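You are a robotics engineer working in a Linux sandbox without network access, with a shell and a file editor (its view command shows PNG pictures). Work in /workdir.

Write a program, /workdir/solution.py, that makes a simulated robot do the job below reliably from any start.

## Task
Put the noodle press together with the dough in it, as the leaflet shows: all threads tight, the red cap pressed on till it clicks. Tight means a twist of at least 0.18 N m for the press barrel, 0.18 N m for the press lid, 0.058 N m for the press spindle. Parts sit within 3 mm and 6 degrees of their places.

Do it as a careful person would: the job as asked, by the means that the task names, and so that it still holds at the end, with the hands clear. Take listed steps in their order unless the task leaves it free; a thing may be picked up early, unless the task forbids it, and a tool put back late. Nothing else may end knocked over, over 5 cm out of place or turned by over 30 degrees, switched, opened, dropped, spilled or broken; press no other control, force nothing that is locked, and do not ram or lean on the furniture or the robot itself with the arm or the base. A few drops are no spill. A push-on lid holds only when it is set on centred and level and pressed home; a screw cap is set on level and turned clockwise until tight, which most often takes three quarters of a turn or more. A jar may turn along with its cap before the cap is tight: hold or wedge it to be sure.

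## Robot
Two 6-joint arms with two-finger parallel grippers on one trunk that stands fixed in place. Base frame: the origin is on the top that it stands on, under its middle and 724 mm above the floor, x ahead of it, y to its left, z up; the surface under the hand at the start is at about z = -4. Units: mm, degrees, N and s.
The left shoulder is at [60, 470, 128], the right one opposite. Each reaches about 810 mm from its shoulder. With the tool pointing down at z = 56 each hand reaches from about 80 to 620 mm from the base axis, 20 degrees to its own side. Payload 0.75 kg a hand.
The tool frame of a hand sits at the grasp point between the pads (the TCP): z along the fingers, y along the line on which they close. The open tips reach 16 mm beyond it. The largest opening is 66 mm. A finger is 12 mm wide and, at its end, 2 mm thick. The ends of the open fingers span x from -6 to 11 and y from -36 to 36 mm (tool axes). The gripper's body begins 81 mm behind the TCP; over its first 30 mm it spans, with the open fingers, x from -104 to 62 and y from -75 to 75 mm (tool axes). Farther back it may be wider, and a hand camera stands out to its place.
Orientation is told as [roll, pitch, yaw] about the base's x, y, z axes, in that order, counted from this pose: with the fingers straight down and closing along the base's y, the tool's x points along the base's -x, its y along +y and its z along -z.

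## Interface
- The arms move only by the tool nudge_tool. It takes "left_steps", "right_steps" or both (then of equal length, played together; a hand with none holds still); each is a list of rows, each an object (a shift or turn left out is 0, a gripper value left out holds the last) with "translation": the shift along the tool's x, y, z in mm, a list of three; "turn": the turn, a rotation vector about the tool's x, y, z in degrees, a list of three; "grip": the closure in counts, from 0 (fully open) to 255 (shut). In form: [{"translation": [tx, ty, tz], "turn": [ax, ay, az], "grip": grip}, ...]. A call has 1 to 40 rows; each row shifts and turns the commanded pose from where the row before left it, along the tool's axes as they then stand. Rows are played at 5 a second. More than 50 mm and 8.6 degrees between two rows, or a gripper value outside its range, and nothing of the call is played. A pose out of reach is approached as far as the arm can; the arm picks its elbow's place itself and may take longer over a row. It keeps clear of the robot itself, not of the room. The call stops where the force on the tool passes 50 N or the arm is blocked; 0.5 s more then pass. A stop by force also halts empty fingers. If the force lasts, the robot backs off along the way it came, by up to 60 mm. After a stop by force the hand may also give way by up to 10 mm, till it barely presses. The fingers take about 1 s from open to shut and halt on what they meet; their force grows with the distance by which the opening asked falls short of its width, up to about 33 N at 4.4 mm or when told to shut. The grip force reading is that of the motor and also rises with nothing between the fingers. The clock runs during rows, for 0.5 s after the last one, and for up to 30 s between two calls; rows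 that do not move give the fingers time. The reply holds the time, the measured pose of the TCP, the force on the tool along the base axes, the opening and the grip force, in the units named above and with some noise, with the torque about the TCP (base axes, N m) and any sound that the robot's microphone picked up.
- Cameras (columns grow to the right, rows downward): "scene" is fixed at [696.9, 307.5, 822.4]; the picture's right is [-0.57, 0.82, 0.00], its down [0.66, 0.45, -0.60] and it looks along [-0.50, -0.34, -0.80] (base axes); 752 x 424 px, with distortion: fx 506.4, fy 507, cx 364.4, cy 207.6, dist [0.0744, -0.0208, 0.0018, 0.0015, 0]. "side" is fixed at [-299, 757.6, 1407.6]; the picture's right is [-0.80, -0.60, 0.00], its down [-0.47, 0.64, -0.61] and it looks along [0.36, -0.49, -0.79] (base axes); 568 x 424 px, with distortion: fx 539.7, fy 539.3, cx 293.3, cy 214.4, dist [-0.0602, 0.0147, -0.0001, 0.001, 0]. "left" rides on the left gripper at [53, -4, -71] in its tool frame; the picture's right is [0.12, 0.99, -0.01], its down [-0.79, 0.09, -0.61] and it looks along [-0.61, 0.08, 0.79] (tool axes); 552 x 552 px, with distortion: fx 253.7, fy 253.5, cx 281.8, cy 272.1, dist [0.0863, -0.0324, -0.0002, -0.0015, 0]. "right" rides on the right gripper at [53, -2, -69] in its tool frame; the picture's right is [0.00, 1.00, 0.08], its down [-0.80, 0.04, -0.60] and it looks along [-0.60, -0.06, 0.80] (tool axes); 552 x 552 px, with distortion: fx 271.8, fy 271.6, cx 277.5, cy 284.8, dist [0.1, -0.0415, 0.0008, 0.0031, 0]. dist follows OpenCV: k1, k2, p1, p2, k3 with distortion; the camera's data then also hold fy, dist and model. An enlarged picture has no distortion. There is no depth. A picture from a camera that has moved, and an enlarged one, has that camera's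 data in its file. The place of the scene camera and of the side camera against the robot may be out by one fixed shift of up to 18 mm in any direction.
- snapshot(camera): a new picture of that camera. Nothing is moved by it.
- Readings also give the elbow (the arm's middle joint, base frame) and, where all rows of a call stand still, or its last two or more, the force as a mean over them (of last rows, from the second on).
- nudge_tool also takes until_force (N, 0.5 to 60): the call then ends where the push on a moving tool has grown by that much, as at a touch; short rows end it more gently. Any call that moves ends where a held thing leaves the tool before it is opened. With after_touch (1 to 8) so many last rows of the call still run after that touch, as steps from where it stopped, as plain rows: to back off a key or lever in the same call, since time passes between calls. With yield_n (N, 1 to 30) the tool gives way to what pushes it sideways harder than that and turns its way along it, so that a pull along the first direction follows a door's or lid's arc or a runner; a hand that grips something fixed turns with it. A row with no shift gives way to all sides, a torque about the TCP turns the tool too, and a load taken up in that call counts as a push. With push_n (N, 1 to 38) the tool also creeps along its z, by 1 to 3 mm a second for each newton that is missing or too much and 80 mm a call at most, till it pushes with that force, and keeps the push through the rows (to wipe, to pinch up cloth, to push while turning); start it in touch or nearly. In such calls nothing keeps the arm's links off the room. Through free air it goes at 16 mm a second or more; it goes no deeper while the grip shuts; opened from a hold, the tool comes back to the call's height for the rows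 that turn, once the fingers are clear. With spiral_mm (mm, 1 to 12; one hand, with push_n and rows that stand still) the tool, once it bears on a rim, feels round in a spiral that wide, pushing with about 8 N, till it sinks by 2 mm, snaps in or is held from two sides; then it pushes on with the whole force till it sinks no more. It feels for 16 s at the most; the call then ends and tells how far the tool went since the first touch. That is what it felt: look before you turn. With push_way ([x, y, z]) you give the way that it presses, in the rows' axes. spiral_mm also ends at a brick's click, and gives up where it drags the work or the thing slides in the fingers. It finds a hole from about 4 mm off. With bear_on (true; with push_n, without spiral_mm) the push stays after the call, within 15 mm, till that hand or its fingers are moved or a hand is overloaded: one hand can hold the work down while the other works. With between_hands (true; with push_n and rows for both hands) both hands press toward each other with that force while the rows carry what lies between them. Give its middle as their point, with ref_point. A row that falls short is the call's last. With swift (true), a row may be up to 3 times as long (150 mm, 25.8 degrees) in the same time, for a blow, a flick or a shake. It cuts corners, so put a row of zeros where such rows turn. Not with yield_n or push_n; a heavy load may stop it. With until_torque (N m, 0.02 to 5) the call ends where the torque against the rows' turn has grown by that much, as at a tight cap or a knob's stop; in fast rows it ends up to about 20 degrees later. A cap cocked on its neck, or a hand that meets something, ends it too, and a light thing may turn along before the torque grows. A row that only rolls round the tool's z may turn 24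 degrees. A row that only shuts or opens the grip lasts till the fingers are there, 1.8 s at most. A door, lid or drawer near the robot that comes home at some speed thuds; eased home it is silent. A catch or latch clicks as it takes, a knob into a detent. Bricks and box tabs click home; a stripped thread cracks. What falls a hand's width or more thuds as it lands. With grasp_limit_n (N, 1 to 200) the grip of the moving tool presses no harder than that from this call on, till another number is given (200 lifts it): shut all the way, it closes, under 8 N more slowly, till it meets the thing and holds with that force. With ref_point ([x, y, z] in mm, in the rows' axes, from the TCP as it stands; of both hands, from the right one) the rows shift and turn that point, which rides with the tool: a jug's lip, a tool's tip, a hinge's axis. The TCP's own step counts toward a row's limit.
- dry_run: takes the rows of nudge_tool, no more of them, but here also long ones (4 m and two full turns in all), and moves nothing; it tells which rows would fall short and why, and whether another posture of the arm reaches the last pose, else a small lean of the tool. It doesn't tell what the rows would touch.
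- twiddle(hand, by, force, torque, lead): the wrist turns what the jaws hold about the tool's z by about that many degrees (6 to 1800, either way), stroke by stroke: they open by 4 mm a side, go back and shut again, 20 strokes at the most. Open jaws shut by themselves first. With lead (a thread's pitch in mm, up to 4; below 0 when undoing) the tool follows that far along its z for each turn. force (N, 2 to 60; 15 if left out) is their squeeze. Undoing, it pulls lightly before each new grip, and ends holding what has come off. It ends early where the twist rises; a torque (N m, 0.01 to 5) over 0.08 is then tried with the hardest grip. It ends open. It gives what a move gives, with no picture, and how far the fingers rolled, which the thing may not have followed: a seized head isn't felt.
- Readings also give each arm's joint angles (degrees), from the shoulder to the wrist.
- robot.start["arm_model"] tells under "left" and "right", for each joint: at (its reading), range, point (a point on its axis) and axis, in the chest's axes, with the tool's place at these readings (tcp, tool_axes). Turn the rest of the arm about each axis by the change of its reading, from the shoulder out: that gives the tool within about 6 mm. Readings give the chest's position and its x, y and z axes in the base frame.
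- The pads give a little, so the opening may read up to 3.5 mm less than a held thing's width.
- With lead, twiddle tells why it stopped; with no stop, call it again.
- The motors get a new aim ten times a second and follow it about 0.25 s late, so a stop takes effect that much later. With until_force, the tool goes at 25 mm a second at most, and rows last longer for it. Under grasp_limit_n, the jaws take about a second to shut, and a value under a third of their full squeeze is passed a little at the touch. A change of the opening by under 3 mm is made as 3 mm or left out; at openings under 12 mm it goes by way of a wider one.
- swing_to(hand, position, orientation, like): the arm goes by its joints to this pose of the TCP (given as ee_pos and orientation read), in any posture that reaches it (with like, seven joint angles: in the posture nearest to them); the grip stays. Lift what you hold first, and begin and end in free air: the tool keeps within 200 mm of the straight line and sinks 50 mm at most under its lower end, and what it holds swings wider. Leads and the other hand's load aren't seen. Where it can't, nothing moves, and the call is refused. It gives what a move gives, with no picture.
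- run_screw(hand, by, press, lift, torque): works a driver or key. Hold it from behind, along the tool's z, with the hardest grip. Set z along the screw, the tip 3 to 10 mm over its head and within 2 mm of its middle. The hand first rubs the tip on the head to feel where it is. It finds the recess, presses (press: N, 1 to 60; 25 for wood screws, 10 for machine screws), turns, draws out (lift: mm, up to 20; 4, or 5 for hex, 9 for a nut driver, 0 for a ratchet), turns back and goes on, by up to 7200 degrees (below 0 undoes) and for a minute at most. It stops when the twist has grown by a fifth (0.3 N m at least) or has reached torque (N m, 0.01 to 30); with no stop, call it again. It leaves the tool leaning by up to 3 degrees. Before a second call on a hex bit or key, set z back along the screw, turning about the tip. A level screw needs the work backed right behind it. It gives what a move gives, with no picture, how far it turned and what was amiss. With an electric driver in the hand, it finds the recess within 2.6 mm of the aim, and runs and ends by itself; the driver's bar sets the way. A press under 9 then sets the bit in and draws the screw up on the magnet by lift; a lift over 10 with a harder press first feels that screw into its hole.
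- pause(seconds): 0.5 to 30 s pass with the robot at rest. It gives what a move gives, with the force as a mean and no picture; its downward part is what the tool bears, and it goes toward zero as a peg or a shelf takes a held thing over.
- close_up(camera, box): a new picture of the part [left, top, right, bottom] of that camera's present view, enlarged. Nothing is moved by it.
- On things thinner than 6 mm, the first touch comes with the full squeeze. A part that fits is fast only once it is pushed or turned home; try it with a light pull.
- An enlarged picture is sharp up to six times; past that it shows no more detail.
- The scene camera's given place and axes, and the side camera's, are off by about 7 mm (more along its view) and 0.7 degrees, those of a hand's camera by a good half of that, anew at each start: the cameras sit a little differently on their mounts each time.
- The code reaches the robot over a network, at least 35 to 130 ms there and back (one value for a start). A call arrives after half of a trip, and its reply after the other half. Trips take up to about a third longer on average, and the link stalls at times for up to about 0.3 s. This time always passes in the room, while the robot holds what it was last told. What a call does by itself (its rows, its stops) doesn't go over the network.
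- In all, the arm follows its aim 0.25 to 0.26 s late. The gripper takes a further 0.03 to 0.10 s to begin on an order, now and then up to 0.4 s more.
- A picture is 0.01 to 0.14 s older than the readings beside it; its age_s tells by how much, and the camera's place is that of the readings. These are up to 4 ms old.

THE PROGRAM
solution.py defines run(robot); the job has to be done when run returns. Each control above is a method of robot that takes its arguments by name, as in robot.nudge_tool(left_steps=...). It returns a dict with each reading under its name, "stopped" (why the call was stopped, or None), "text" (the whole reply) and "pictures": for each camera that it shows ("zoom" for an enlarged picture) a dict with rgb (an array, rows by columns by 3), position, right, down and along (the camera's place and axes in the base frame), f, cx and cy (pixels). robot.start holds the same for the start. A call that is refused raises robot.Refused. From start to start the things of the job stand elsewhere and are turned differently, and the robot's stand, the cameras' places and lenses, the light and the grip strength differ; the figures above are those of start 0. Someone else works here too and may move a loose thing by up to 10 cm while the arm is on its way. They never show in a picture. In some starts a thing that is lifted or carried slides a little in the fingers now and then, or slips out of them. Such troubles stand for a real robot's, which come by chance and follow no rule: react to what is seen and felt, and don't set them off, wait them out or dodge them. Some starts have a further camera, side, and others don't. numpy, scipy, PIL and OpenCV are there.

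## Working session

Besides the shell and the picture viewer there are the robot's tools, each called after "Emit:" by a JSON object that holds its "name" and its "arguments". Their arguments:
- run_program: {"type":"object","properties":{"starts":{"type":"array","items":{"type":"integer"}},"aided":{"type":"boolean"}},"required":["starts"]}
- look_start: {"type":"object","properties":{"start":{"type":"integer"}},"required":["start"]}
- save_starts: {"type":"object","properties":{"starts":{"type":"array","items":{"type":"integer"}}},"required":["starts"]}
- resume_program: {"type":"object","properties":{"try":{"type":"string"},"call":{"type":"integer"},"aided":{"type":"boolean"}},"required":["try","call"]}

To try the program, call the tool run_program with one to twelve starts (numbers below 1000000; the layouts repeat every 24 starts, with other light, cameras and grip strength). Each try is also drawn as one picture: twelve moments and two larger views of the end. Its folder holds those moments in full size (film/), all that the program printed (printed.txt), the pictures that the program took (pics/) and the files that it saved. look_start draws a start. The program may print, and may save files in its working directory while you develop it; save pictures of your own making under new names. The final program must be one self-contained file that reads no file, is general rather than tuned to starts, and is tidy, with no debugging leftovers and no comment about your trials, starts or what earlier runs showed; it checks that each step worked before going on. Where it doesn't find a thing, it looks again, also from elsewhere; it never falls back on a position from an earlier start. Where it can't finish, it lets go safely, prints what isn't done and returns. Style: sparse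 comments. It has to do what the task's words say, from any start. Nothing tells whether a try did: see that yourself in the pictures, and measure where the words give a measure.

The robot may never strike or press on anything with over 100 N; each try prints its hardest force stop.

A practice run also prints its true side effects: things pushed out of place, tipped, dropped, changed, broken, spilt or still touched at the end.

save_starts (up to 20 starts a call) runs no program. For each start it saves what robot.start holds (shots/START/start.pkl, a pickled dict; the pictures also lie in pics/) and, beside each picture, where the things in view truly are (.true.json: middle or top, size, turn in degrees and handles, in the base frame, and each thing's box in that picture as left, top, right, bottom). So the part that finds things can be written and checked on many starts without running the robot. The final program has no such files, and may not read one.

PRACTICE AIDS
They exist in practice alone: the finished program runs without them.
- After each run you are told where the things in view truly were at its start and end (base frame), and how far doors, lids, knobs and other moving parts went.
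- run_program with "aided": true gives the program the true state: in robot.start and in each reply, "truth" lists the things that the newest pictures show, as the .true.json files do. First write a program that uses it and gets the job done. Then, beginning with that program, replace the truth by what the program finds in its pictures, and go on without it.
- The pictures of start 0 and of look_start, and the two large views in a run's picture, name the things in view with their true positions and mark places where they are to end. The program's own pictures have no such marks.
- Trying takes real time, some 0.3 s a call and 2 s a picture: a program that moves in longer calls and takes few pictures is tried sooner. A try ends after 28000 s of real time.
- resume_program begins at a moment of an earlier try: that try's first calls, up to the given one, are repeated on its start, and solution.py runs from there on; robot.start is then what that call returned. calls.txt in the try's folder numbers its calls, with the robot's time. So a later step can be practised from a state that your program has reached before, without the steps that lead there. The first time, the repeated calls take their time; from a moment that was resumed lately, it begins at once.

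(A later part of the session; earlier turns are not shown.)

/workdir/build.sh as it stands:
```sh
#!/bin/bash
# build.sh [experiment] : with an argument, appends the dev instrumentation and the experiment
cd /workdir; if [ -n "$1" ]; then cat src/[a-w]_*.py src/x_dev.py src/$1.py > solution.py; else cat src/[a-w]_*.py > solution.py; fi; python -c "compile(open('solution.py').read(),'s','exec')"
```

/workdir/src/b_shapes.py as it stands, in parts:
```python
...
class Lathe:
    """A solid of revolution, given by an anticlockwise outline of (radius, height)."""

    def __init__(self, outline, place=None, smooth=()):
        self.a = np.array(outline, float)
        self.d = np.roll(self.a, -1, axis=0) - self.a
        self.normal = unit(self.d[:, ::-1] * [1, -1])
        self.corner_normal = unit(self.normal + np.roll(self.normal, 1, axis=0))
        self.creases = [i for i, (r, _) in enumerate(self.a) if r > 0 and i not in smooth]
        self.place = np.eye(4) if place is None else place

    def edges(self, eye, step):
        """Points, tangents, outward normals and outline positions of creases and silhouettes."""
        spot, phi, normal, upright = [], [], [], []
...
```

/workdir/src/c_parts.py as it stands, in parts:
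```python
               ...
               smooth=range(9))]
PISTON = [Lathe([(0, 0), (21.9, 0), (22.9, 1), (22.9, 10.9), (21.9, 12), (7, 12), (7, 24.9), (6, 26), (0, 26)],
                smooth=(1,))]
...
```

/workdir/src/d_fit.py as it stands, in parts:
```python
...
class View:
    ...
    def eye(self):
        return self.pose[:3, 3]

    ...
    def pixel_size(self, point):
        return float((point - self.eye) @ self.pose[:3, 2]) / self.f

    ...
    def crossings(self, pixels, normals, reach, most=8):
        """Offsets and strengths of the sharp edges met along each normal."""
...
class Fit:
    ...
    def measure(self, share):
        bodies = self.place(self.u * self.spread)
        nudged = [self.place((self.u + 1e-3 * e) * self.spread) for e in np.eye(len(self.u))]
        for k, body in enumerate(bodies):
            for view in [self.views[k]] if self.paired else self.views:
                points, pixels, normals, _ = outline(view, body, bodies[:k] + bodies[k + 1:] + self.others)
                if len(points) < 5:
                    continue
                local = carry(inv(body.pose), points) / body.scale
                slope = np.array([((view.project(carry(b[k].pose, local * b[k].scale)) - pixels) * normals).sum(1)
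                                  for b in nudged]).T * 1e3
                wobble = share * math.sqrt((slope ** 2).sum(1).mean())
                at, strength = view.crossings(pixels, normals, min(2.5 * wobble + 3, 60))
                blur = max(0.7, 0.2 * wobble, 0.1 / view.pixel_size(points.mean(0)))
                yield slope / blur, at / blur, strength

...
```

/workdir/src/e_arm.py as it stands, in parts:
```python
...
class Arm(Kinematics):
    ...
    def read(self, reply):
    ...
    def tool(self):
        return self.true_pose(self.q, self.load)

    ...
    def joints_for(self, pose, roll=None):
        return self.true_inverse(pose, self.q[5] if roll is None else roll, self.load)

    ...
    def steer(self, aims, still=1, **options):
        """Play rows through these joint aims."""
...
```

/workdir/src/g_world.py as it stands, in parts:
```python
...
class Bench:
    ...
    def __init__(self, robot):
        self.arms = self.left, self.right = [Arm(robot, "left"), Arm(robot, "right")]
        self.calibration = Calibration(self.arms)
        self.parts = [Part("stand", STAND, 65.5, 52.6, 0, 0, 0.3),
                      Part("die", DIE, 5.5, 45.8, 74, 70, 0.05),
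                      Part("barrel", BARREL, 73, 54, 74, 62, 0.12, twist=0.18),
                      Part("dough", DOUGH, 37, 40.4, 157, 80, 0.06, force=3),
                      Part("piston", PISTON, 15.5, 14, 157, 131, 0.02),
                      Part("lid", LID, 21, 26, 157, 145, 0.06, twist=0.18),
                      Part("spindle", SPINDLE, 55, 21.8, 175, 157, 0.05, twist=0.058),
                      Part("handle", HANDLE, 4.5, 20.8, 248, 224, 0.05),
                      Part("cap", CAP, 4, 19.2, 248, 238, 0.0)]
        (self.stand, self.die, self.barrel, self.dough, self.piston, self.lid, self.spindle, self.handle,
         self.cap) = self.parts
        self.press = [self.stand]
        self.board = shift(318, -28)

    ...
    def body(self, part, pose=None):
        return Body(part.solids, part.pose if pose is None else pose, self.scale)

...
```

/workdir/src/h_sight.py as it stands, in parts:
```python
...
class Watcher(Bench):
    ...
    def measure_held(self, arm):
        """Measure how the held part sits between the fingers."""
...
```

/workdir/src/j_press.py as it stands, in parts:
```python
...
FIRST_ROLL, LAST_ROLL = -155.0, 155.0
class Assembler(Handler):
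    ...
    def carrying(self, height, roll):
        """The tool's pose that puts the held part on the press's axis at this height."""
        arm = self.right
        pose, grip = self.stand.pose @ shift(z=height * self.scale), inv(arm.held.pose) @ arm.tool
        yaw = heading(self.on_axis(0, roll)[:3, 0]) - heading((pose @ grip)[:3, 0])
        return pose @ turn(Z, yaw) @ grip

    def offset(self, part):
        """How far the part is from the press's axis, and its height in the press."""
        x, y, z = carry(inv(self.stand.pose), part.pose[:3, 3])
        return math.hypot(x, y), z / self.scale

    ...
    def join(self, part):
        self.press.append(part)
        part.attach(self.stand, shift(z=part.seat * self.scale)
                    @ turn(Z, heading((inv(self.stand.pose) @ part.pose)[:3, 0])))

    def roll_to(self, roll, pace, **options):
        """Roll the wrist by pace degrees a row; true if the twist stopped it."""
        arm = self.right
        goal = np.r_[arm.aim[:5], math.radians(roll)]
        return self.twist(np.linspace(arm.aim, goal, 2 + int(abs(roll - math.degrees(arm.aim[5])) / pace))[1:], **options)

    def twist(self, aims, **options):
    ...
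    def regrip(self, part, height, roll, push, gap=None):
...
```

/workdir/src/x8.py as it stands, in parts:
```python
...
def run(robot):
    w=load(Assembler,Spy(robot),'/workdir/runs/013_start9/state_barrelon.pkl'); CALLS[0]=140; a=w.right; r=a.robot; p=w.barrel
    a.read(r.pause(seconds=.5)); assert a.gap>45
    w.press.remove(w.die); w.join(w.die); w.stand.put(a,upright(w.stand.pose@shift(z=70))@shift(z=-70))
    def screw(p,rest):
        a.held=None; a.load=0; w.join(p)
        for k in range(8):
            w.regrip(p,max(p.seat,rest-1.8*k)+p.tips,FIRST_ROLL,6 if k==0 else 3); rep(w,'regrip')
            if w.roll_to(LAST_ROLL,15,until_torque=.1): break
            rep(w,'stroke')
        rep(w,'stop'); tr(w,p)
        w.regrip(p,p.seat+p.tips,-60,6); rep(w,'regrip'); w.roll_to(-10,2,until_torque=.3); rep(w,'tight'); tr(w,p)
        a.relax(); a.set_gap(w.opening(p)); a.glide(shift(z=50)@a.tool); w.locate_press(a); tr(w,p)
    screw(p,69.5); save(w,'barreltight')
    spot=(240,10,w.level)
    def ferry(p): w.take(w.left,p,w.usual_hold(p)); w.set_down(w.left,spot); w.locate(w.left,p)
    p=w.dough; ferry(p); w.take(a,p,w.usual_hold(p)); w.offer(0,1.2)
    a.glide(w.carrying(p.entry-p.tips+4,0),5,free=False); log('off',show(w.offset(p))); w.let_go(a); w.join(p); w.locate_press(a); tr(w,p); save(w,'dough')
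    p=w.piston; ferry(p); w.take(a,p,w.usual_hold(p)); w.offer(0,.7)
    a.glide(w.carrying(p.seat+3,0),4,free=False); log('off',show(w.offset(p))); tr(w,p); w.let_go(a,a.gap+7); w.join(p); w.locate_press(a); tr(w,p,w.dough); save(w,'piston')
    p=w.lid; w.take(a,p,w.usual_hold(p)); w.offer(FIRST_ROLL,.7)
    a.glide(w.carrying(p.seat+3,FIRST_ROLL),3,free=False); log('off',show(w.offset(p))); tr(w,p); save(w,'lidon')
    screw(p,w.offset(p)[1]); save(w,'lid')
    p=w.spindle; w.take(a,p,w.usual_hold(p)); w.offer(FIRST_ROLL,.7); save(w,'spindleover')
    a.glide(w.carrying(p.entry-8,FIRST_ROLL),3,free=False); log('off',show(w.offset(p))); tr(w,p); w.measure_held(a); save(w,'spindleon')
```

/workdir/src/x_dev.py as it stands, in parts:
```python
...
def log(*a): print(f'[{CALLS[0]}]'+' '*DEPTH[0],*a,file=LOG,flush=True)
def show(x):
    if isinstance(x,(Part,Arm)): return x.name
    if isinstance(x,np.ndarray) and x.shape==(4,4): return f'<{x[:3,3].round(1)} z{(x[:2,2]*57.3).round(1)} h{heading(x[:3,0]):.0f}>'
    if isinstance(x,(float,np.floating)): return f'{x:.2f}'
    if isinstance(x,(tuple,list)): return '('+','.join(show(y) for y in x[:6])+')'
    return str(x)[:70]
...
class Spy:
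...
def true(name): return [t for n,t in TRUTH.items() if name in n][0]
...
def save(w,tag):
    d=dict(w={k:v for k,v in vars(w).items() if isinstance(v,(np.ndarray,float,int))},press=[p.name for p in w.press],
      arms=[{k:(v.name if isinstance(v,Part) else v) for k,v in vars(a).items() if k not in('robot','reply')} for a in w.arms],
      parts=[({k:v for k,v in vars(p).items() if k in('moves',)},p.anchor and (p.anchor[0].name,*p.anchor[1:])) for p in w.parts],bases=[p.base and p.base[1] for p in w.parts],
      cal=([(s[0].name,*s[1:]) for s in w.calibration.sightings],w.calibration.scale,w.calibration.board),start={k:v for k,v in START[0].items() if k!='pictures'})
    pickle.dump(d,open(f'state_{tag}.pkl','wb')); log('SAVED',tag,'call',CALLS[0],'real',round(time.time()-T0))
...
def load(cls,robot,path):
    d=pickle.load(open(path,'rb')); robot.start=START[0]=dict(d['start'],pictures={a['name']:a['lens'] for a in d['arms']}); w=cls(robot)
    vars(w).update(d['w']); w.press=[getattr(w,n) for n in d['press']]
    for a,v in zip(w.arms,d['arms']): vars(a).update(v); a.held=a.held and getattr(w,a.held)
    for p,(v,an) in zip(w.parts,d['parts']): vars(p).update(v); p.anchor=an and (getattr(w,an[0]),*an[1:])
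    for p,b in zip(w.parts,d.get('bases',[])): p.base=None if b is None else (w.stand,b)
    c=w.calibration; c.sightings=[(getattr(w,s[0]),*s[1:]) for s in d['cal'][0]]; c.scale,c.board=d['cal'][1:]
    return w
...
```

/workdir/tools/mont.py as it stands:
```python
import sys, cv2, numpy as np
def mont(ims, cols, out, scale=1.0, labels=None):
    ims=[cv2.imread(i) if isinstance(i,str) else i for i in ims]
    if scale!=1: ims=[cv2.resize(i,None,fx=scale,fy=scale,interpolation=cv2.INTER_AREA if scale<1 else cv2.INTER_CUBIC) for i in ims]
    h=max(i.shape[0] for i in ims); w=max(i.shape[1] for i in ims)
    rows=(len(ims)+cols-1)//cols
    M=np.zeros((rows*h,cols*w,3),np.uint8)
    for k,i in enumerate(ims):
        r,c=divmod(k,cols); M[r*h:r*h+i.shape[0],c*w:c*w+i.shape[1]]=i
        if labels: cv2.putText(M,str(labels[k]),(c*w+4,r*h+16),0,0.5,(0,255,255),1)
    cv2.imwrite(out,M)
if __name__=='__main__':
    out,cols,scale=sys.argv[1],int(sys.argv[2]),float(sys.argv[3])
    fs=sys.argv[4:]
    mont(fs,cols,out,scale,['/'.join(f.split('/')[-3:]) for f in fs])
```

```bash
cd /workdir && cut -c1-190 runs/015_start9/log.txt | grep -v "glide miss" | tail -62; python tools/mont.py v/a.jpg 3 0.8 $(ls runs/015_start9/o*.jpg | tail -3)
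```

```text
[153]  gap (0) <[ 323.7 -108.9  160.4] z[0.7 0.4] h29> F[2.66, 4.17, 0.97] M[0.25, 0.06, 0.06] gap 51.0 31.8N
[154] regrip q5 -155.0 lag 0.39 z 160.3 [-4.9, -7.7, -0.3] 0.01 261.7 38
[155] TRUE stand [330.0, -110.0, 46.0] -44.0 0 
[155] TRUE die [330.0, -110.0, 82.0] 11.0 0 
[155] TRUE barrel [329.0, -110.0, 119.0] -58.0 0 
[155] stroke q5 154.0 lag 0.99 z 159.1 [0.2, -0.1, 0.7] 0.13 269.3 53
[155] regrip barrel 138.90 -155.00 3
[157]  gap (66.00) <[ 325.2 -109.1  159. ] z[0.  0.3] h80> F[-0.08, 0.41, -0.94] M[0.08, 0.03, -0.1] gap 66.0 0.0N
[160]  settle True 1 [-0.07 -0.12 -0.62 -0.15  0.01 -0.03]
[161]  gap (0) <[ 323.2 -110.4  159.8] z[ 0.1 -0. ] h29> F[4.89, 5.5, 1.19] M[0.14, -0.05, -0.04] gap 51.0 32.4N
[162] regrip q5 -154.8 lag 0.21 z 159.5 [1.0, -1.6, 6.5] 0.12 280.7 65
[163] TRUE stand [329.0, -111.0, 46.0] -46.0 0 
[163] TRUE die [329.0, -111.0, 82.0] 9.0 0 
[163] TRUE barrel [329.0, -111.0, 117.0] -7.0 0 
[163] stroke q5 154.4 lag 0.58 z 157.8 [0.9, -2.9, 6.4] 0.11 285.5 75
[163] regrip barrel 137.10 -155.00 3
[165]  gap (66.00) <[ 323.7 -113.5  157.9] z[-0.2 -0.5] h80> F[-0.24, 0.21, -0.94] M[0.14, -0.03, -0.09] gap 66.0 0.1N
[168]  settle True 1 [-0.18 -0.22 -0.67 -0.16  0.24 -0.19]
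[169]  gap (0) <[ 324.4 -111.2  158.2] z[ 0.2 -0.1] h29> F[-1.33, -1.48, 2.38] M[-0.05, -0.27, 0.04] gap 50.3 31.8N
[170] regrip q5 -154.9 lag 0.26 z 158.2 [1.0, -0.1, 7.5] 0.14 296.7 87
[171] TRUE barrel [328.0, -111.0, 116.0] 45.0 0 
[171] stroke q5 154.2 lag 0.79 z 156.5 [2.3, 0.8, 4.0] 0.13 301.5 99
[171] regrip barrel 135.30 -155.00 3
[173]  gap (66.00) <[ 324.2 -111.1  156.5] z[0.1 0. ] h80> F[-0.19, -0.14, -0.64] M[0.1, 0.04, 0.02] gap 66.0 0.1N
[176]  settle True 1 [-0.63  0.66 -0.53 -0.08  0.03  0.07]
[177]  gap (0) <[ 323.8 -110.9  155.6] z[ 0.2 -0.1] h29> F[2.24, 0.9, 2.01] M[0.04, -0.01, -0.06] gap 50.6 31.8N
[178] regrip q5 -154.8 lag -0.14 z 155.6 [-1.0, -2.8, 5.5] -0.02 312.9 112
[179] TRUE barrel [329.0, -111.0, 115.0] -27.0 0 
[179] ## nudge_tool stopped in row 6 (right hand): the torque grew by the amount asked; the commanded pose is now the measured one
[179] stop q5 -83.6 lag 0.00 z 155.2 [0.5, 1.5, 0.9] -0.36 315.9 118
[180] T stand [329.0, -111.0, 46.0] -46.0 0 [10.0, 81.0] nominal 0.0
[180] T barrel [329.0, -111.0, 115.0] -26.0 0 [70.0, 161.0] nominal 62.8
[180] regrip barrel 135 -60 6
[182]  gap (66.00) <[ 324.  -111.3  155.2] z[ 0.2 -0.1] h-42> F[0.9, 1.39, 1.0] M[0.07, 0.0, -0.03] gap 65.7 0.1N
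[189]  settle True 5 [ 0.06 -0.41 -0.29 -0.17  0.09  0.41]
[190]  gap (0) <[ 322.6 -109.5  156. ] z[0.1 0. ] h-66> F[-1.88, -1.66, 1.23] M[-0.02, 0.06, -0.03] gap 51.0 32.3N
[191] regrip q5 -59.4 lag -0.59 z 155.6 [1.9, 4.1, 13.9] 0.04 330.9 133
[192] TRUE barrel [328.0, -111.0, 115.0] -36.0 0 
[192] ## nudge_tool stopped in row 7 (right hand): the torque grew by the amount asked; the commanded pose is now the measured one
[192] tight q5 -49.9 lag 0.00 z 155.6 [0.2, 2.4, 2.5] -0.35 333.7 139
[193] T stand [328.0, -111.0, 46.0] -48.0 0 [10.0, 81.0] nominal 0.0
[193] T barrel [328.0, -111.0, 115.0] -36.0 0 [70.0, 161.0] nominal 62.8
[195] gap (66.00) <[ 323.5 -108.9  155.6] z[0.4 0.4] h-76> F[0.97, 1.76, 0.95] M[-0.06, 0.11, -0.1] gap 65.9 0.1N
[196] locate_press right
[197]  fit s=0.78 n=1160 [-0.22 -0.03  0.24  0.    0.04  0.  ] <[ 323.3 -111.2   71.4] z[ 0. -0.] h155>
[197]  -> locate_press True
[198] T stand [328.0, -111.0, 46.0] -48.0 0 [10.0, 81.0] nominal 0.0
[198] T barrel [328.0, -111.0, 115.0] -36.0 0 [70.0, 161.0] nominal 62.8
[198] SAVED barreltight call 198 real 146
[198] take left dough (37,0,0,3.00)
[199]  grasps left dough (37,0,0,3.00)
[199]   -> grasps (17.84,300)
[200]  gap (54.59) <[334.1 429.  258.7] z[-0.3 -0.2] h172> F[1.22, 0.24, 0.79] M[0.02, 0.13, 0.02] gap 55.0 0.1N
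[201]  locate left dough 12
[202]   fit s=0.62 n=196 [ 0.28 -0.31 -1.56 -0.05  1.92  0.  ] <[394.8 316.4   9.6] z[1.9 0. ] h42>
[202]   -> locate True
[208]  settle True 5 [ 0.02  0.71 -0.1   0.26  0.11  0.24]
[209]  gap (0,3) <[396.6 316.   57.6] z[-0.4  0. ] h161> F[-0.26, -0.1, 2.06] M[0.13, 0.04, 0.06] gap 34.5 3.6N
[210]  TRUE dough [396.0, 318.0, 58.0] 41.0 0 
[211]  fit s=0.37 n=154 [-1.63  1.3  -0.83  0.81  1.84 -0.14] <[395.8 317.7  34.2] z[2.3 0. ] h42>
[211]  held False <[ 0.7  0.  48. ] z[ 0.4 -0.1] h120>
[211]  !! the dough is not in the hand
```

View /workdir/v/a.jpg

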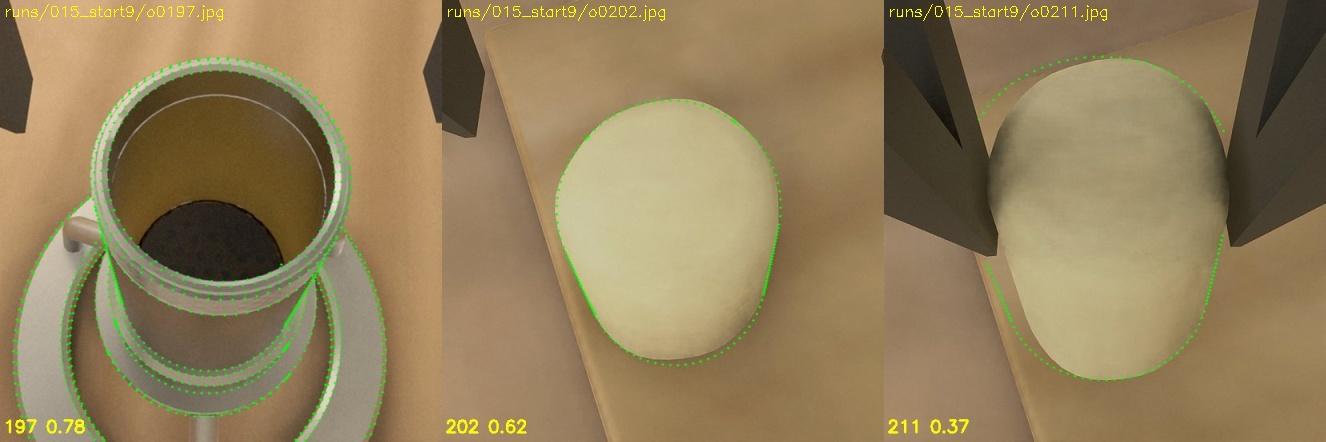

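```bash
cd /workdir && python - <<'E'
s=open('src/b_shapes.py').read()
s=s.replace('''    """A solid of revolution, given by an anticlockwise outline of (radius, height)."""

    def __init__(self, outline, place=None, smooth=()):
        self.a = np.array(outline, float)
''','''    """A solid of revolution, given to within rough mm by an anticlockwise outline of (radius, height)."""

    def __init__(self, outline, place=None, smooth=(), rough=0.1):
        self.a, self.rough = np.array(outline, float), rough
''')
s=s.replace("    place = np.eye(4)\n\n    def __init__(self, gap)","    place, rough = np.eye(4), 0.1\n\n    def __init__(self, gap)")
open('src/b_shapes.py','w').write(s)
s=open('src/d_fit.py').read()
s=s.replace('''                at, strength = view.crossings(pixels, normals, min(2.5 * wobble + 3, 60))
                blur = max(0.7, 0.2 * wobble, 0.1 / view.pixel_size(points.mean(0)))
''','''                blur = max(0.7, 0.2 * wobble, body.solids[0].rough / view.pixel_size(points.mean(0)))
                at, strength = view.crossings(pixels, normals, min(max(2.5 * wobble + 3, 3 * blur), 60))
''')
open('src/d_fit.py','w').write(s)
s=open('src/c_parts.py').read()
a=s.index('DOUGH ='); b=s.index('PISTON =')
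s=s[:a]+'''DOUGH = [Lathe([(0, 0), (13, 0.2), (17.2, 2.3), (19.3, 6.5), (19.9, 25), (19.7, 43), (17.8, 47.6), (14, 49.8), (0, 50)],
               smooth=range(9), rough=0.7)]
'''+s[b:]
open('src/c_parts.py','w').write(s)
s=open('src/g_world.py').read()
s=s.replace('DOUGH, 37, 40.4,','DOUGH, 36, 39,')
open('src/g_world.py','w').write(s)
s=open('src/x8.py').read()
s=s.replace("013_start9/state_barrelon.pkl'); CALLS[0]=140","015_start9/state_barreltight.pkl'); CALLS[0]=198").replace("; assert a.gap>45","").replace("    w.press.remove","    #w.press.remove").replace("    screw(p,69.5)","    #screw(p,69.5)")
open('src/x8.py','w').write(s)
E
./build.sh x8; head -3 runs/015_start9/calls.txt | cut -c1-150; grep -n "snapshot" runs/015_start9/calls.txt | cut -c1-100 | tail -3
```

```text
1 2.4 s nudge_tool
2 4.2 s nudge_tool
3 4.3 s close_up
180:180 316.0 s snapshot
193:193 333.8 s snapshot
198:198 339.0 s snapshot
```

Emit:
{"name": "resume_program", "arguments": {"try": "015_start9", "call": 198, "aided": true}}

```text
start 9: the program ran to its end; ended at 619 s after 168 calls; force stops 0; side effects: np spindle is still touched; picture: runs/016_start9/film.png
truly, at the start (base frame, mm): noodle press stand middle [397.0, -45.0, 46.0], turned -43.0 degrees; brass noodle die middle [202.0, 263.0, 15.0], turned -21.0 degrees; noodle dough middle [397.0, 318.0, 34.0], turned 41.0 degrees; white piston middle [202.0, 98.0, 23.0], turned 48.0 degrees; black cross handle middle [301.0, -297.0, 24.0], turned 89.0 degrees; press barrel middle [331.0, 239.0, 38.0], turned 65.0 degrees; press lid middle [435.0, -215.0, 25.0], turned -151.0 degrees; press spindle middle [445.0, -285.0, 54.0], turned 91.0 degrees; red end cap middle [220.0, -252.0, 18.0], turned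 -74.0 degrees; beech board middle [342.0, -54.0, 15.0], turned -86.0 degrees; noodle press leaflet middle [621.0, -53.0, 132.0], turned -88.0 degrees
truly, at the end (base frame, mm): noodle press stand middle [327.0, -107.0, 46.0], turned -54.0 degrees; noodle dough middle [327.0, -110.0, 111.0], turned -9.0 degrees; white piston middle [327.0, -108.0, 147.0], turned 9.0 degrees; black cross handle middle [301.0, -297.0, 24.0], turned 89.0 degrees; press barrel middle [327.0, -107.0, 115.0], turned -42.0 degrees; press lid middle [327.0, -107.0, 164.0], turned 133.0 degrees; press spindle middle [327.0, -107.0, 216.0], turned -90.0 degrees; red end cap middle [220.0, -252.0, 18.0], turned -74.0 degrees; beech board middle [342.0, -54.0, 15.0], turned -86.0 degrees; noodle press leaflet middle [621.0, -53.0, 132.0], turned -88.0 degrees; napkin middle [643.0, 412.0, 20.0], its own corners [[605.0, 294.0, 8.0], [638.0, 375.0, -1.0], [674.0, 504.0, -1.0], [593.0, 385.0, 25.0]], 17% lying open
```

```bash
cd /workdir && cut -c1-150 runs/016_start9/log.txt | grep -E "\] *(T |off |SAVED|fit|held|##|stroke|stop|tight|settle)" | grep -v "T stand" | cut -c1-125; python tools/mont.py v/a.jpg 5 0.55 $(ls runs/016_start9/o*.jpg | awk 'NR==8||NR==10||NR==18||NR==20||NR>=25')
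```

```text
[203]   fit s=0.95 n=198 [-1.22  0.11  2.02  0.21  0.75  0.  ] <[394.8 317.   13.2] z[ 0.8 -0.2] h41>
[207]  settle True 3 [-0.3   0.48  0.14  0.16  0.35  0.2 ]
[210]  fit s=0.78 n=161 [-4.77 -0.4   5.94 -0.05  6.83  0.02] <[394.7 316.2  31.3] z[ 6.6 -2.2] h42>
[210]  held True <[ 1.  -0.3 53. ] z[-6.6 -0.2] h120>
[217]  fit s=0.95 n=213 [-1.02  1.26  3.73  0.74  0.4  -0.  ] <[237.9  10.2  13.1] z[ 0.4 -0.7] h-0>
[221]   fit s=0.92 n=198 [-0.13 -0.69  0.31 -0.68  0.14 -0.  ] <[237.9   7.9  13.4] z[0.1 0.7] h-0>
[225]  settle True 3 [-0.19  0.21 -0.56 -0.35  0.22  0.05]
[228]  fit s=0.65 n=151 [-6.19 -0.43  8.23  0.08  3.88  0.02] <[237.7  10.9  27.9] z[0.7 4. ] h-0>
[228]  held True <[-2.1 -0.5 55.8] z[-3.9  0.2] h-100>
[230]  fit s=0.74 n=168 [-2.63 -0.37  0.73 -0.82  7.71  0.23] <[336.4 -93.1 185.5] z[5.4 5.8] h-27>
[230]  held True <[ 0.8 -0.3 56.8] z[-11.5  -0.7] h-99>
[231]   fit s=0.77 n=1088 [-0.15 -0.47  0.32 -0.03 -0.04  0.  ] <[ 322.9 -110.6   71.7] z[-0.   0.1] h155>
[233]  settle True 1 [ 0.15 -0.28 -0.2   0.02 -0.17  0.09]
[234]   fit s=0.76 n=1039 [-0.01 -0.27 -0.49 -0.08 -0.08  0.  ] <[ 322.8 -110.9   71.2] z[-0.   0.1] h155>
[235]  fit s=0.83 n=169 [-1.03 -1.38 -1.78 -3.17  3.83  1.47] <[ 320.4 -111.3  167.9] z[5.2 1. ] h-28>
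[235]  held True <[ 2.5  0.6 55.1] z[-15.2  -4.1] h-98>
[237]  settle True 1 [-0.26  0.3  -0.4  -0.01  0.    0.04]
[238]   fit s=0.74 n=1008 [ 0.28  0.01 -0.56 -0.1  -0.13  0.  ] <[ 323.  -111.1   70.6] z[-0.   0.2] h155>
[239]  fit s=0.76 n=181 [-1.59 -0.05  1.17 -1.03  2.21  0.2 ] <[ 322.7 -110.3  165. ] z[2.1 1.1] h-28>
[239]  held True <[ 2.5  1.3 56.2] z[-17.3  -5.1] h-97>
[240] off (3.03,129.37)
[244]  fit s=0.75 n=1131 [-0.07 -0.18 -0.04 -0.08 -0.19  0.  ] <[ 322.9 -111.3   70.6] z[-0.1  0.2] h155>
[245] T dough [329.0, -114.0, 111.0] -4.0 0 [87.0, 135.0] nominal 80.5
[245] SAVED dough call 245 real 223
[249]   fit s=0.80 n=445 [-0.09  0.9   1.93  0.09  0.02 -0.  ] <[199.8  97.4  11.5] z[ 0.  -0.1] h48>
[251]  settle True 1 [-0.25  0.59 -0.8  -0.04 -0.02  0.07]
[254]  fit s=0.90 n=312 [-0.19 -0.38 -0.26  0.04  0.07 -0.02] <[198.9  98.1  34.5] z[ 0.1 -0.4] h48>
[254]  held True <[ 3.6 -0.4 30.1] z[-0.1 -0.1] h60>
[261]  fit s=0.84 n=469 [ 0.05  0.13  0.13  0.06 -0.   -0.  ] <[240.    8.8  11.9] z[-0.  -0.1] h20>
[265]   fit s=0.78 n=443 [ 0.84  0.28 -0.91 -0.19  0.03  0.  ] <[240.   9.  11.] z[0.  0.2] h20>
[267]  settle True 1 [-0.23  0.07 -0.65  0.02  0.08 -0.03]
[270]  fit s=0.82 n=313 [-0.18  0.35 -0.08 -0.04  0.   -0.01] <[239.5   9.2  33.6] z[0.1 0.2] h20>
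[270]  held True <[ 2.1  0.3 28.9] z[0.2 0. ] h-140>
[272]  fit s=0.75 n=312 [ 0.01  0.   -0.02 -0.01  0.03 -0.  ] <[333.3 -96.7 185. ] z[0.1 0.4] h14>
[272]  held True <[ 2.1  0.4 28.8] z[0.2 0. ] h-140>
[273]   fit s=0.79 n=967 [-0.48 -0.04  1.16 -0.02 -0.    0.  ] <[ 323.4 -110.8   71.6] z[0. 0.] h155>
[275]  settle True 1 [-0.61  0.34 -0.88 -0.04  0.04 -0.05]
[276]   fit s=0.76 n=968 [-0.08 -0.19 -0.37 -0.04  0.02  0.  ] <[ 323.1 -110.9   71.3] z[0. 0.] h155>
[277]  fit s=0.74 n=312 [ 0.    0.01  0.01 -0.03  0.03 -0.  ] <[ 323.8 -111.3  167.2] z[ 0.  -0.1] h14>
[277]  held True <[ 2.1  0.4 28.9] z[ 0.2 -0. ] h-140>
[278] off (1.17,133.76)
[279] T piston [329.0, -111.0, 151.0] 14.0 0 [138.0, 163.0] nominal 133.9
[283]  fit s=0.78 n=1079 [-0.17  0.34  0.05 -0.04 -0.01  0.  ] <[ 323.3 -110.6   71.3] z[0. 0.] h155>
[284] T piston [329.0, -111.0, 147.0] 14.0 0 [135.0, 159.0] nominal 130.8
[284] T dough [329.0, -114.0, 111.0] -4.0 0 [87.0, 135.0] nominal 80.5
[284] SAVED piston call 284 real 294
[287]   fit s=0.80 n=515 [ 0.08  0.02  0.01  0.46 -0.31 -0.  ] <[ 430.5 -215.3   12.9] z[-0.3 -0.5] h-151>
[289]  settle True 1 [-0.32  0.27 -0.94  0.05  0.08  0.13]
[292]  fit s=0.74 n=430 [ 0.13  0.34  0.04 -0.05 -0.12 -0.06] <[ 428.5 -216.1   34.2] z[0.4 0. ] h-151>
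[292]  held True <[-0.4  0.4 35.3] z[ 0.2 -0.1] h20>
[294]  fit s=0.76 n=431 [-0.01  0.    0.05 -0.13 -0.06 -0.  ] <[ 306.6 -121.6  184.6] z[-0.   0.2] h9>
[294]  held True <[-0.4  0.4 35.3] z[ 0.3 -0.2] h20>
[295]   fit s=0.77 n=912 [ 0.43  0.15 -0.14 -0.07  0.16  0.  ] <[ 323.8 -110.6   71.3] z[ 0.2 -0. ] h155>
[297]  settle True 1 [ 0.27  0.12 -0.02  0.26 -0.2  -0.07]
[298]   fit s=0.77 n=630 [ 0.11 -0.4   0.15 -0.04  0.18  0.  ] <[ 323.6 -110.9   71.5] z[ 0.2 -0.1] h155>
[299]  fit s=0.75 n=431 [ 0.02 -0.   -0.03  0.15  0.13  0.  ] <[ 323.7 -110.6  166. ] z[0.2 0. ] h9>
[299]  held True <[-0.3  0.4 35.3] z[ 0.2 -0.1] h20>
[300] off (0.26,152.16)
[301] T lid [328.0, -111.0, 171.0] 9.0 0 [156.0, 185.0] nominal 152.7
[301] SAVED lidon call 301 real 329
[307] stroke q5 154.0 lag 0.96 z 191.0 [0.8, -0.6, 6.8] 0.16 509.7 355
[313] stroke q5 154.0 lag 1.01 z 189.7 [-4.6, -4.7, 0.5] 0.14 526.0 387
[319] stroke q5 153.9 lag 1.07 z 188.0 [4.6, 8.4, 4.2] 0.12 542.9 421
[325] stroke q5 153.8 lag 1.18 z 186.0 [-1.0, -0.6, 3.6] 0.14 556.4 451
[331] ## nudge_tool stopped in row 6 (right hand): the torque grew by the amount asked; the commanded pose is now the measure
[331] stop q5 -87.8 lag 0.00 z 185.5 [1.8, 4.2, 4.5] -0.3 568.0 471
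[332] T lid [328.0, -111.0, 164.0] 149.0 0 [149.0, 178.0] nominal 145.4
[338] tight q5 -11.9 lag 1.89 z 184.5 [-2.1, -1.3, 9.2] 0.37 582.5 508
[339] T lid [327.0, -107.0, 164.0] 132.0 0 [149.0, 178.0] nominal 145.4
[343]  fit s=0.76 n=1084 [-0.49 -0.05  0.1  -0.1  -0.02  0.  ] <[ 321.4 -106.8  150.9] z[0.1 0.1] h9>
[344] T lid [327.0, -107.0, 164.0] 132.0 0 [149.0, 178.0] nominal 145.4
[344] SAVED lid call 344 real 516
[347]   fit s=0.61 n=325 [ 0.67  0.85 -2.45  0.14  0.39 -0.35] <[ 440.2 -283.9    9.8] z[ 0.4 -0.1] h90>
[351]  settle True 3 [ 0.44  0.51 -0.42  0.2  -0.17 -0.06]
[354]  fit s=0.75 n=273 [ 0.56 -0.07 -2.8   1.74  0.35 -3.07] <[ 439.7 -285.2   36.2] z[-0.2  1.8] h93>
[354]  held True <[ 0.4 -1.6 64.8] z[-0.2  1.8] h117>
[356]  fit s=0.77 n=269 [-0.06  0.05  0.07 -0.02 -0.03  0.81] <[ 305.4 -117.3  202.7] z[-0.2  0.1] h-89>
[356]  held True <[ 0.3 -1.6 64.9] z[-0.2  1.8] h118>
[357]   fit s=0.77 n=939 [-0.    0.09 -0.26 -0.08  0.13  0.  ] <[ 321.4 -106.7  150.7] z[ 0.2 -0. ] h9>
[361]  settle True 3 [-0.16 -0.24  1.43  0.23 -0.03 -0.37]
[362]   fit s=0.76 n=984 [ 0.12  0.14  0.37 -0.03  0.14  0.01] <[ 321.6 -106.6  151. ] z[ 0.1 -0.1] h9>
[363]  fit s=0.75 n=271 [ 0.06 -0.02 -0.03 -0.01  0.1  -0.31] <[ 321.5 -106.2  181.9] z[-0.   0.2] h-88>
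[363]  held True <[ 0.5 -1.6 64.8] z[-0.3  1.8] h118>
[363] SAVED spindleover call 363 real 551
[364] off (0.38,168.64)
[365] T spindle [327.0, -107.0, 216.0] -90.0 0 [172.0, 260.0] nominal 169.5
[366] fit s=0.75 n=270 [-0.03 -0.01  0.16  0.01  0.43 -0.06] <[ 321.8 -107.1  173.4] z[-0.5 -0.1] h-88>
[366] held True <[ 0.8 -1.6 65. ] z[-0.7  1.8] h118>
[366] SAVED spindleon call 366 real 556
```

View /workdir/v/a.jpg

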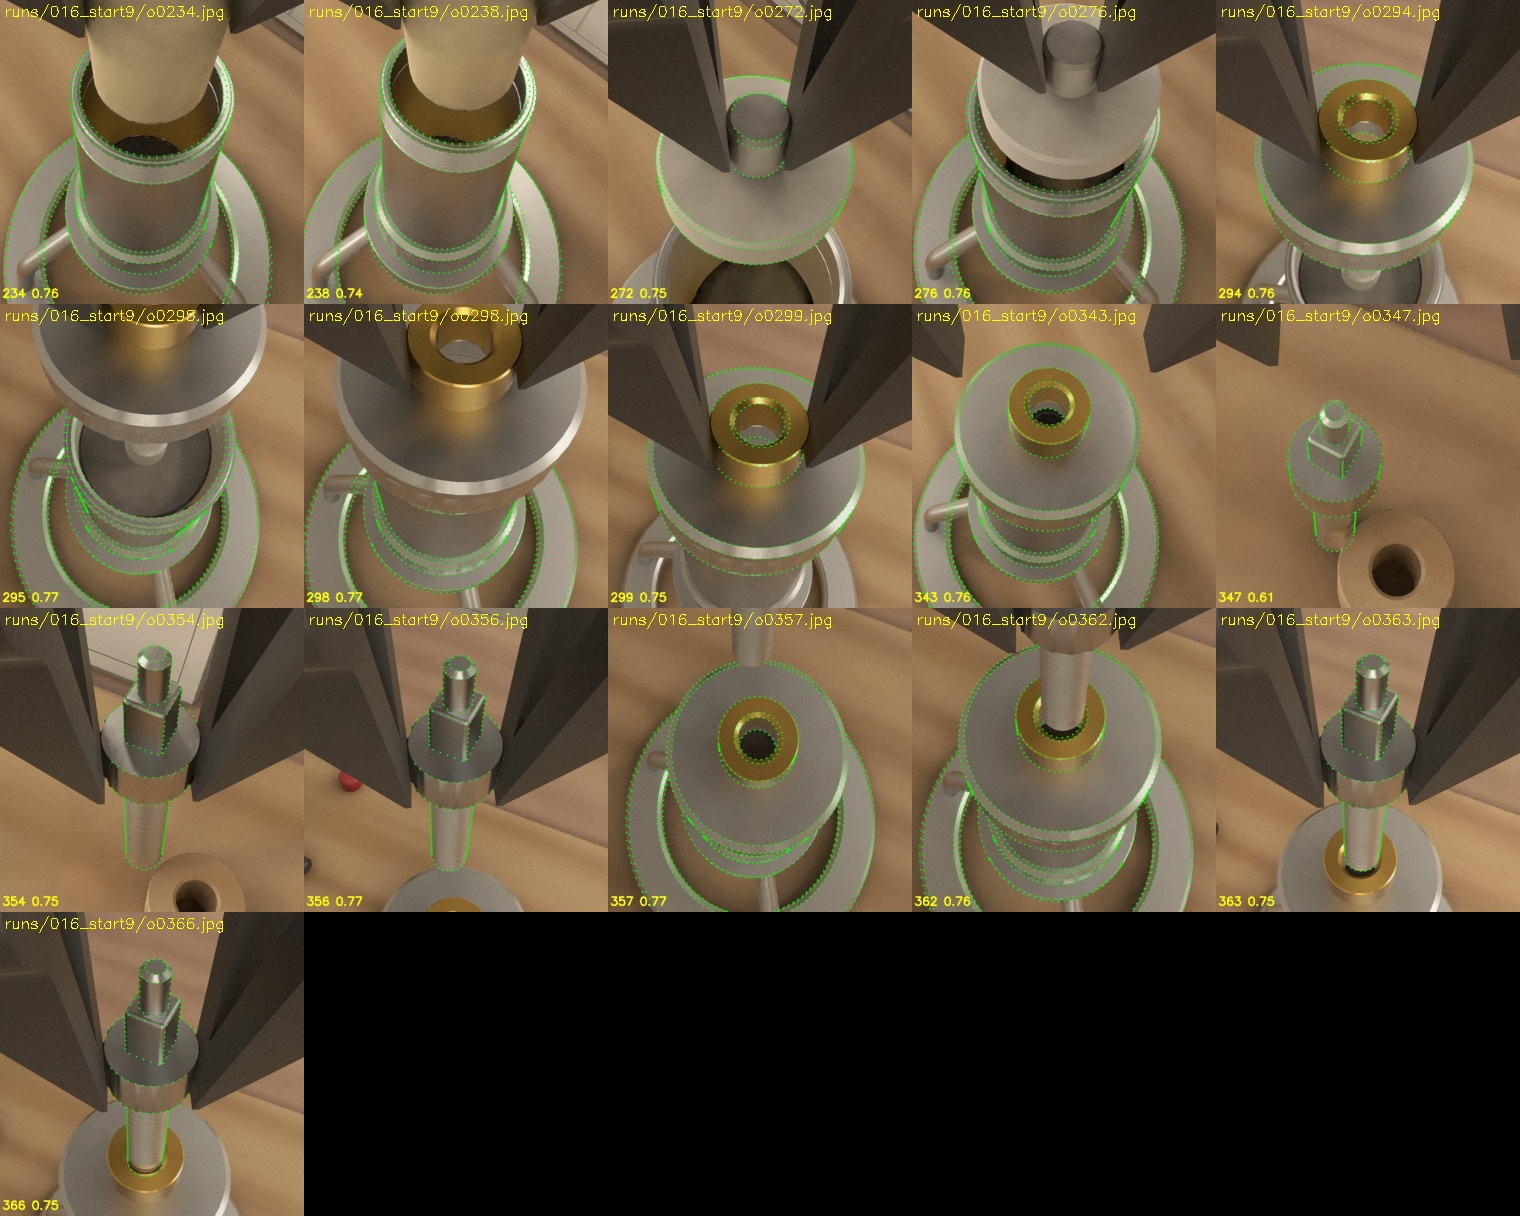

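```bash
cd /workdir
cat > src/x9.py <<'E'
def rep(w,k):
    a=w.right; log(k,'q5 %.1f lag %.2f z %.1f'%(np.degrees(a.q[5]),np.degrees(a.aim[5]-a.q[5]),a.tool[2,3]),a.reply['right_contact_force'],a.reply['right_moment'][2],a.reply['t'],round(time.time()-T0))
def tr(w,*ps):
    w.right.robot.snapshot(camera='scene')
    for p in (w.stand,*ps): t=true(p.name); log('T',p.name,t['centre'],t['yaw'],t['tilt'],t['foot_top_z'],'nominal %.1f'%((t['foot_top_z'][0]-true('stand')['foot_top_z'][0])/.956))
def run(robot):
    w=load(Assembler,Spy(robot),'/workdir/runs/016_start9/state_spindleon.pkl'); CALLS[0]=366; a=w.right; r=a.robot; p=w.spindle
    a.read(r.pause(seconds=.5)); rep(w,'start'); tr(w,p)
    h=w.offset(p)[1]; path=np.array([a.joints_for(w.carrying(h,x),math.radians(x)) for x in np.linspace(FIRST_ROLL,LAST_ROLL,40)])
    w.twist(list(path[1:]+a.aim-path[0]),until_torque=.06); rep(w,'first'); tr(w,p); w.measure_held(a); log('off',show(w.offset(p)))
    a.held=None; a.load=0; w.join(p)
    for k in range(12):
        h=(true('spindle')['centre'][2]-10)/.956-45.5
        w.regrip(p,h+p.tips,FIRST_ROLL,2); rep(w,'regrip')
        if w.roll_to(LAST_ROLL,12,until_torque=.05): break
        rep(w,'stroke'); tr(w,p)
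    rep(w,'stop'); tr(w,p); save(w,'spindlestop')
    w.regrip(p,(true('spindle')['centre'][2]-10)/.956-45.5+p.tips,-60,0); rep(w,'regrip')
    for k in range(25):
        a.steer([a.aim+np.radians([0,0,0,0,0,2])],still=0); rep(w,k); log(true('spindle')['yaw'],true('stand')['yaw'])
E
./build.sh x9
```

```text
(no output)
```

Emit:
{"name": "resume_program", "arguments": {"try": "016_start9", "call": 366, "aided": true}}

```text
start 9: the program ran to its end; ended at 768 s after 88 calls; force stops 0; side effects: np spindle is still touched; picture: runs/017_start9/film.png
truly, at the start (base frame, mm): noodle press stand middle [397.0, -45.0, 46.0], turned -43.0 degrees; brass noodle die middle [202.0, 263.0, 15.0], turned -21.0 degrees; noodle dough middle [397.0, 318.0, 34.0], turned 41.0 degrees; white piston middle [202.0, 98.0, 23.0], turned 48.0 degrees; black cross handle middle [301.0, -297.0, 24.0], turned 89.0 degrees; press barrel middle [331.0, 239.0, 38.0], turned 65.0 degrees; press lid middle [435.0, -215.0, 25.0], turned -151.0 degrees; press spindle middle [445.0, -285.0, 54.0], turned 91.0 degrees; red end cap middle [220.0, -252.0, 18.0], turned -74.0 degrees; beech board middle [342.0, -54.0, 15.0], turned -86.0 degrees; noodle press leaflet middle [621.0, -53.0, 132.0], turned -88.0 degrees
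truly, at the end (base frame, mm): noodle press stand middle [327.0, -105.0, 46.0], turned -117.0 degrees; noodle dough middle [326.0, -104.0, 111.0], turned -70.0 degrees; white piston middle [328.0, -105.0, 147.0], turned -51.0 degrees; black cross handle middle [301.0, -297.0, 24.0], turned 89.0 degrees; press barrel middle [327.0, -105.0, 115.0], turned -105.0 degrees; press lid middle [327.0, -105.0, 164.0], turned 71.0 degrees; press spindle middle [327.0, -105.0, 204.0], turned -6.0 degrees; red end cap middle [220.0, -252.0, 18.0], turned -74.0 degrees; beech board middle [342.0, -54.0, 15.0], turned -86.0 degrees; noodle press leaflet middle [621.0, -53.0, 132.0], turned -88.0 degrees; napkin middle [643.0, 412.0, 20.0], its own corners [[605.0, 294.0, 8.0], [638.0, 375.0, -1.0], [674.0, 504.0, -1.0], [593.0, 385.0, 25.0]], 17% lying open
```

```bash
cd /workdir && cut -c1-150 runs/017_start9/log.txt | grep -vE "glide miss|gap \(|TRUE|settle|regrip|T stand" | cut -c1-125 | sed 's/^\[[0-9]*\] //' | awk '{printf "%s%s", $0, (length($0)<70 && $1 ~ /^[0-9]+$/ ? " | " : "\n")}'
```

```text
start q5 -155.9 lag 1.78 z 245.4 [6.1, 8.7, 9.1] 0.11 623.9 381
T spindle [331.0, -104.0, 222.0] -99.0 1 [178.0, 265.0] nominal 175.7
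first q5 154.2 lag 2.14 z 238.8 [-9.3, -11.8, -9.5] 0.14 632.4 401
T spindle [322.0, -106.0, 215.0] -51.0 1 [171.0, 258.0] nominal 168.4
fit s=0.37 n=281 [ 2.02  0.01 -3.99  0.02  5.45  2.1 ] <[ 317.1 -104.1  177.5] z[-0.4 -5.5] h-38>
held False <[ 0.8 -1.6 65. ] z[-0.7  1.8] h118>
off (7.06,168.57)
stroke q5 154.8 lag 0.17 z 239.7 [-0.2, 1.7, 0.4] 0.11 659.7 437
T spindle [321.0, -110.0, 213.0] 0.0 1 [169.0, 256.0] nominal 166.3
stroke q5 154.7 lag 0.28 z 236.3 [-4.0, -4.8, -4.0] 0.11 679.4 467
T spindle [324.0, -111.0, 209.0] 40.0 0 [166.0, 253.0] nominal 163.2
stroke q5 154.7 lag 0.27 z 232.7 [1.7, 4.7, -5.1] 0.11 699.1 496
T spindle [320.0, -109.0, 207.0] 90.0 1 [164.0, 251.0] nominal 161.1
stroke q5 154.9 lag 0.08 z 230.5 [1.9, 5.0, 0.6] 0.13 720.0 526
T spindle [324.0, -107.0, 205.0] 136.0 0 [161.0, 248.0] nominal 157.9
## nudge_tool stopped in row 9 (right hand): the torque grew by the amount asked; the commanded pose is now the measure
stop q5 -60.8 lag 0.00 z 229.7 [1.8, 2.4, 1.3] -0.16 735.4 547
T spindle [325.0, -105.0, 204.0] 44.0 0 [160.0, 247.0] nominal 156.9
SAVED spindlestop call 420 real 548
0 q5 -57.9 lag 0.38 z 229.4 [0.7, 0.2, -6.5] 0.16 747.8 564 | 42.0 -70.0
1 q5 -56.2 lag 0.68 z 229.3 [-2.8, -3.9, -10.5] 0.18 748.6 566 | 40.0 -71.0
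2 q5 -54.0 lag 0.47 z 229.3 [4.5, 6.7, -1.8] 0.29 749.5 568 | 38.0 -73.0
3 q5 -52.3 lag 0.78 z 229.3 [-3.2, -4.7, -8.1] 0.32 750.3 571 | 36.0 -75.0
4 q5 -50.3 lag 0.78 z 229.3 [-1.9, -4.9, -8.4] 0.34 751.1 573 | 34.0 -77.0
5 q5 -48.0 lag 0.47 z 229.7 [1.8, 4.7, -3.2] 0.26 752.0 575 | 32.0 -79.0
6 q5 -46.2 lag 0.64 z 229.7 [-4.3, -4.7, -7.9] 0.37 752.8 577 | 30.0 -81.0
7 q5 -44.2 lag 0.68 z 229.6 [-5.3, -7.0, -11.0] 0.27 753.7 579 | 28.0 -83.0
8 q5 -42.2 lag 0.68 z 229.6 [-1.7, -1.6, -8.9] 0.24 754.5 581 | 26.0 -85.0
9 q5 -40.0 lag 0.45 z 229.6 [-5.9, -7.0, -13.0] 0.25 755.3 583 | 24.0 -87.0
10 q5 -38.3 lag 0.75 z 229.6 [-1.1, -1.3, -8.2] 0.24 756.1 585 | 22.0 -89.0
11 q5 -36.0 lag 0.50 z 229.7 [1.7, 3.8, -5.6] 0.22 757.0 587 | 20.0 -91.0
12 q5 -33.9 lag 0.37 z 229.5 [-2.6, -3.1, -9.9] 0.19 757.9 589 | 18.0 -93.0
13 q5 -32.0 lag 0.49 z 229.7 [-0.7, -1.7, -7.8] 0.2 758.7 591 | 16.0 -95.0
14 q5 -29.8 lag 0.26 z 229.5 [-3.2, -1.6, -8.4] 0.09 759.5 593 | 14.0 -97.0
15 q5 -28.0 lag 0.47 z 229.8 [-1.9, -2.1, -8.3] 0.27 760.3 596 | 12.0 -99.0
16 q5 -26.3 lag 0.80 z 229.8 [2.1, 3.0, -4.2] 0.22 761.1 598 | 10.0 -101.0
17 q5 -24.0 lag 0.46 z 229.7 [-2.2, -1.7, -7.2] 0.19 762.0 600 | 8.0 -103.0
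18 q5 -22.1 lag 0.57 z 229.7 [2.2, 1.2, -5.5] 0.22 762.8 602 | 6.0 -105.0
19 q5 -20.5 lag 0.97 z 229.7 [-2.6, -4.3, -10.0] 0.3 763.6 604 | 4.0 -107.0
20 q5 -18.1 lag 0.56 z 229.7 [0.1, 2.5, -4.9] 0.29 764.6 607 | 2.0 -109.0
21 q5 -16.1 lag 0.56 z 229.5 [-5.0, -6.4, -12.0] 0.25 765.5 609 | 0.0 -111.0
22 q5 -14.0 lag 0.49 z 229.5 [-0.3, 0.2, -5.7] 0.25 766.5 612 | -2.0 -113.0
23 q5 -12.4 lag 0.86 z 229.4 [-3.5, -4.7, -8.7] 0.33 767.3 614 | -4.0 -115.0
24 q5 -10.1 lag 0.56 z 229.5 [-4.0, -4.5, -8.9] 0.32 768.1 616 | -6.0 -117.0
```

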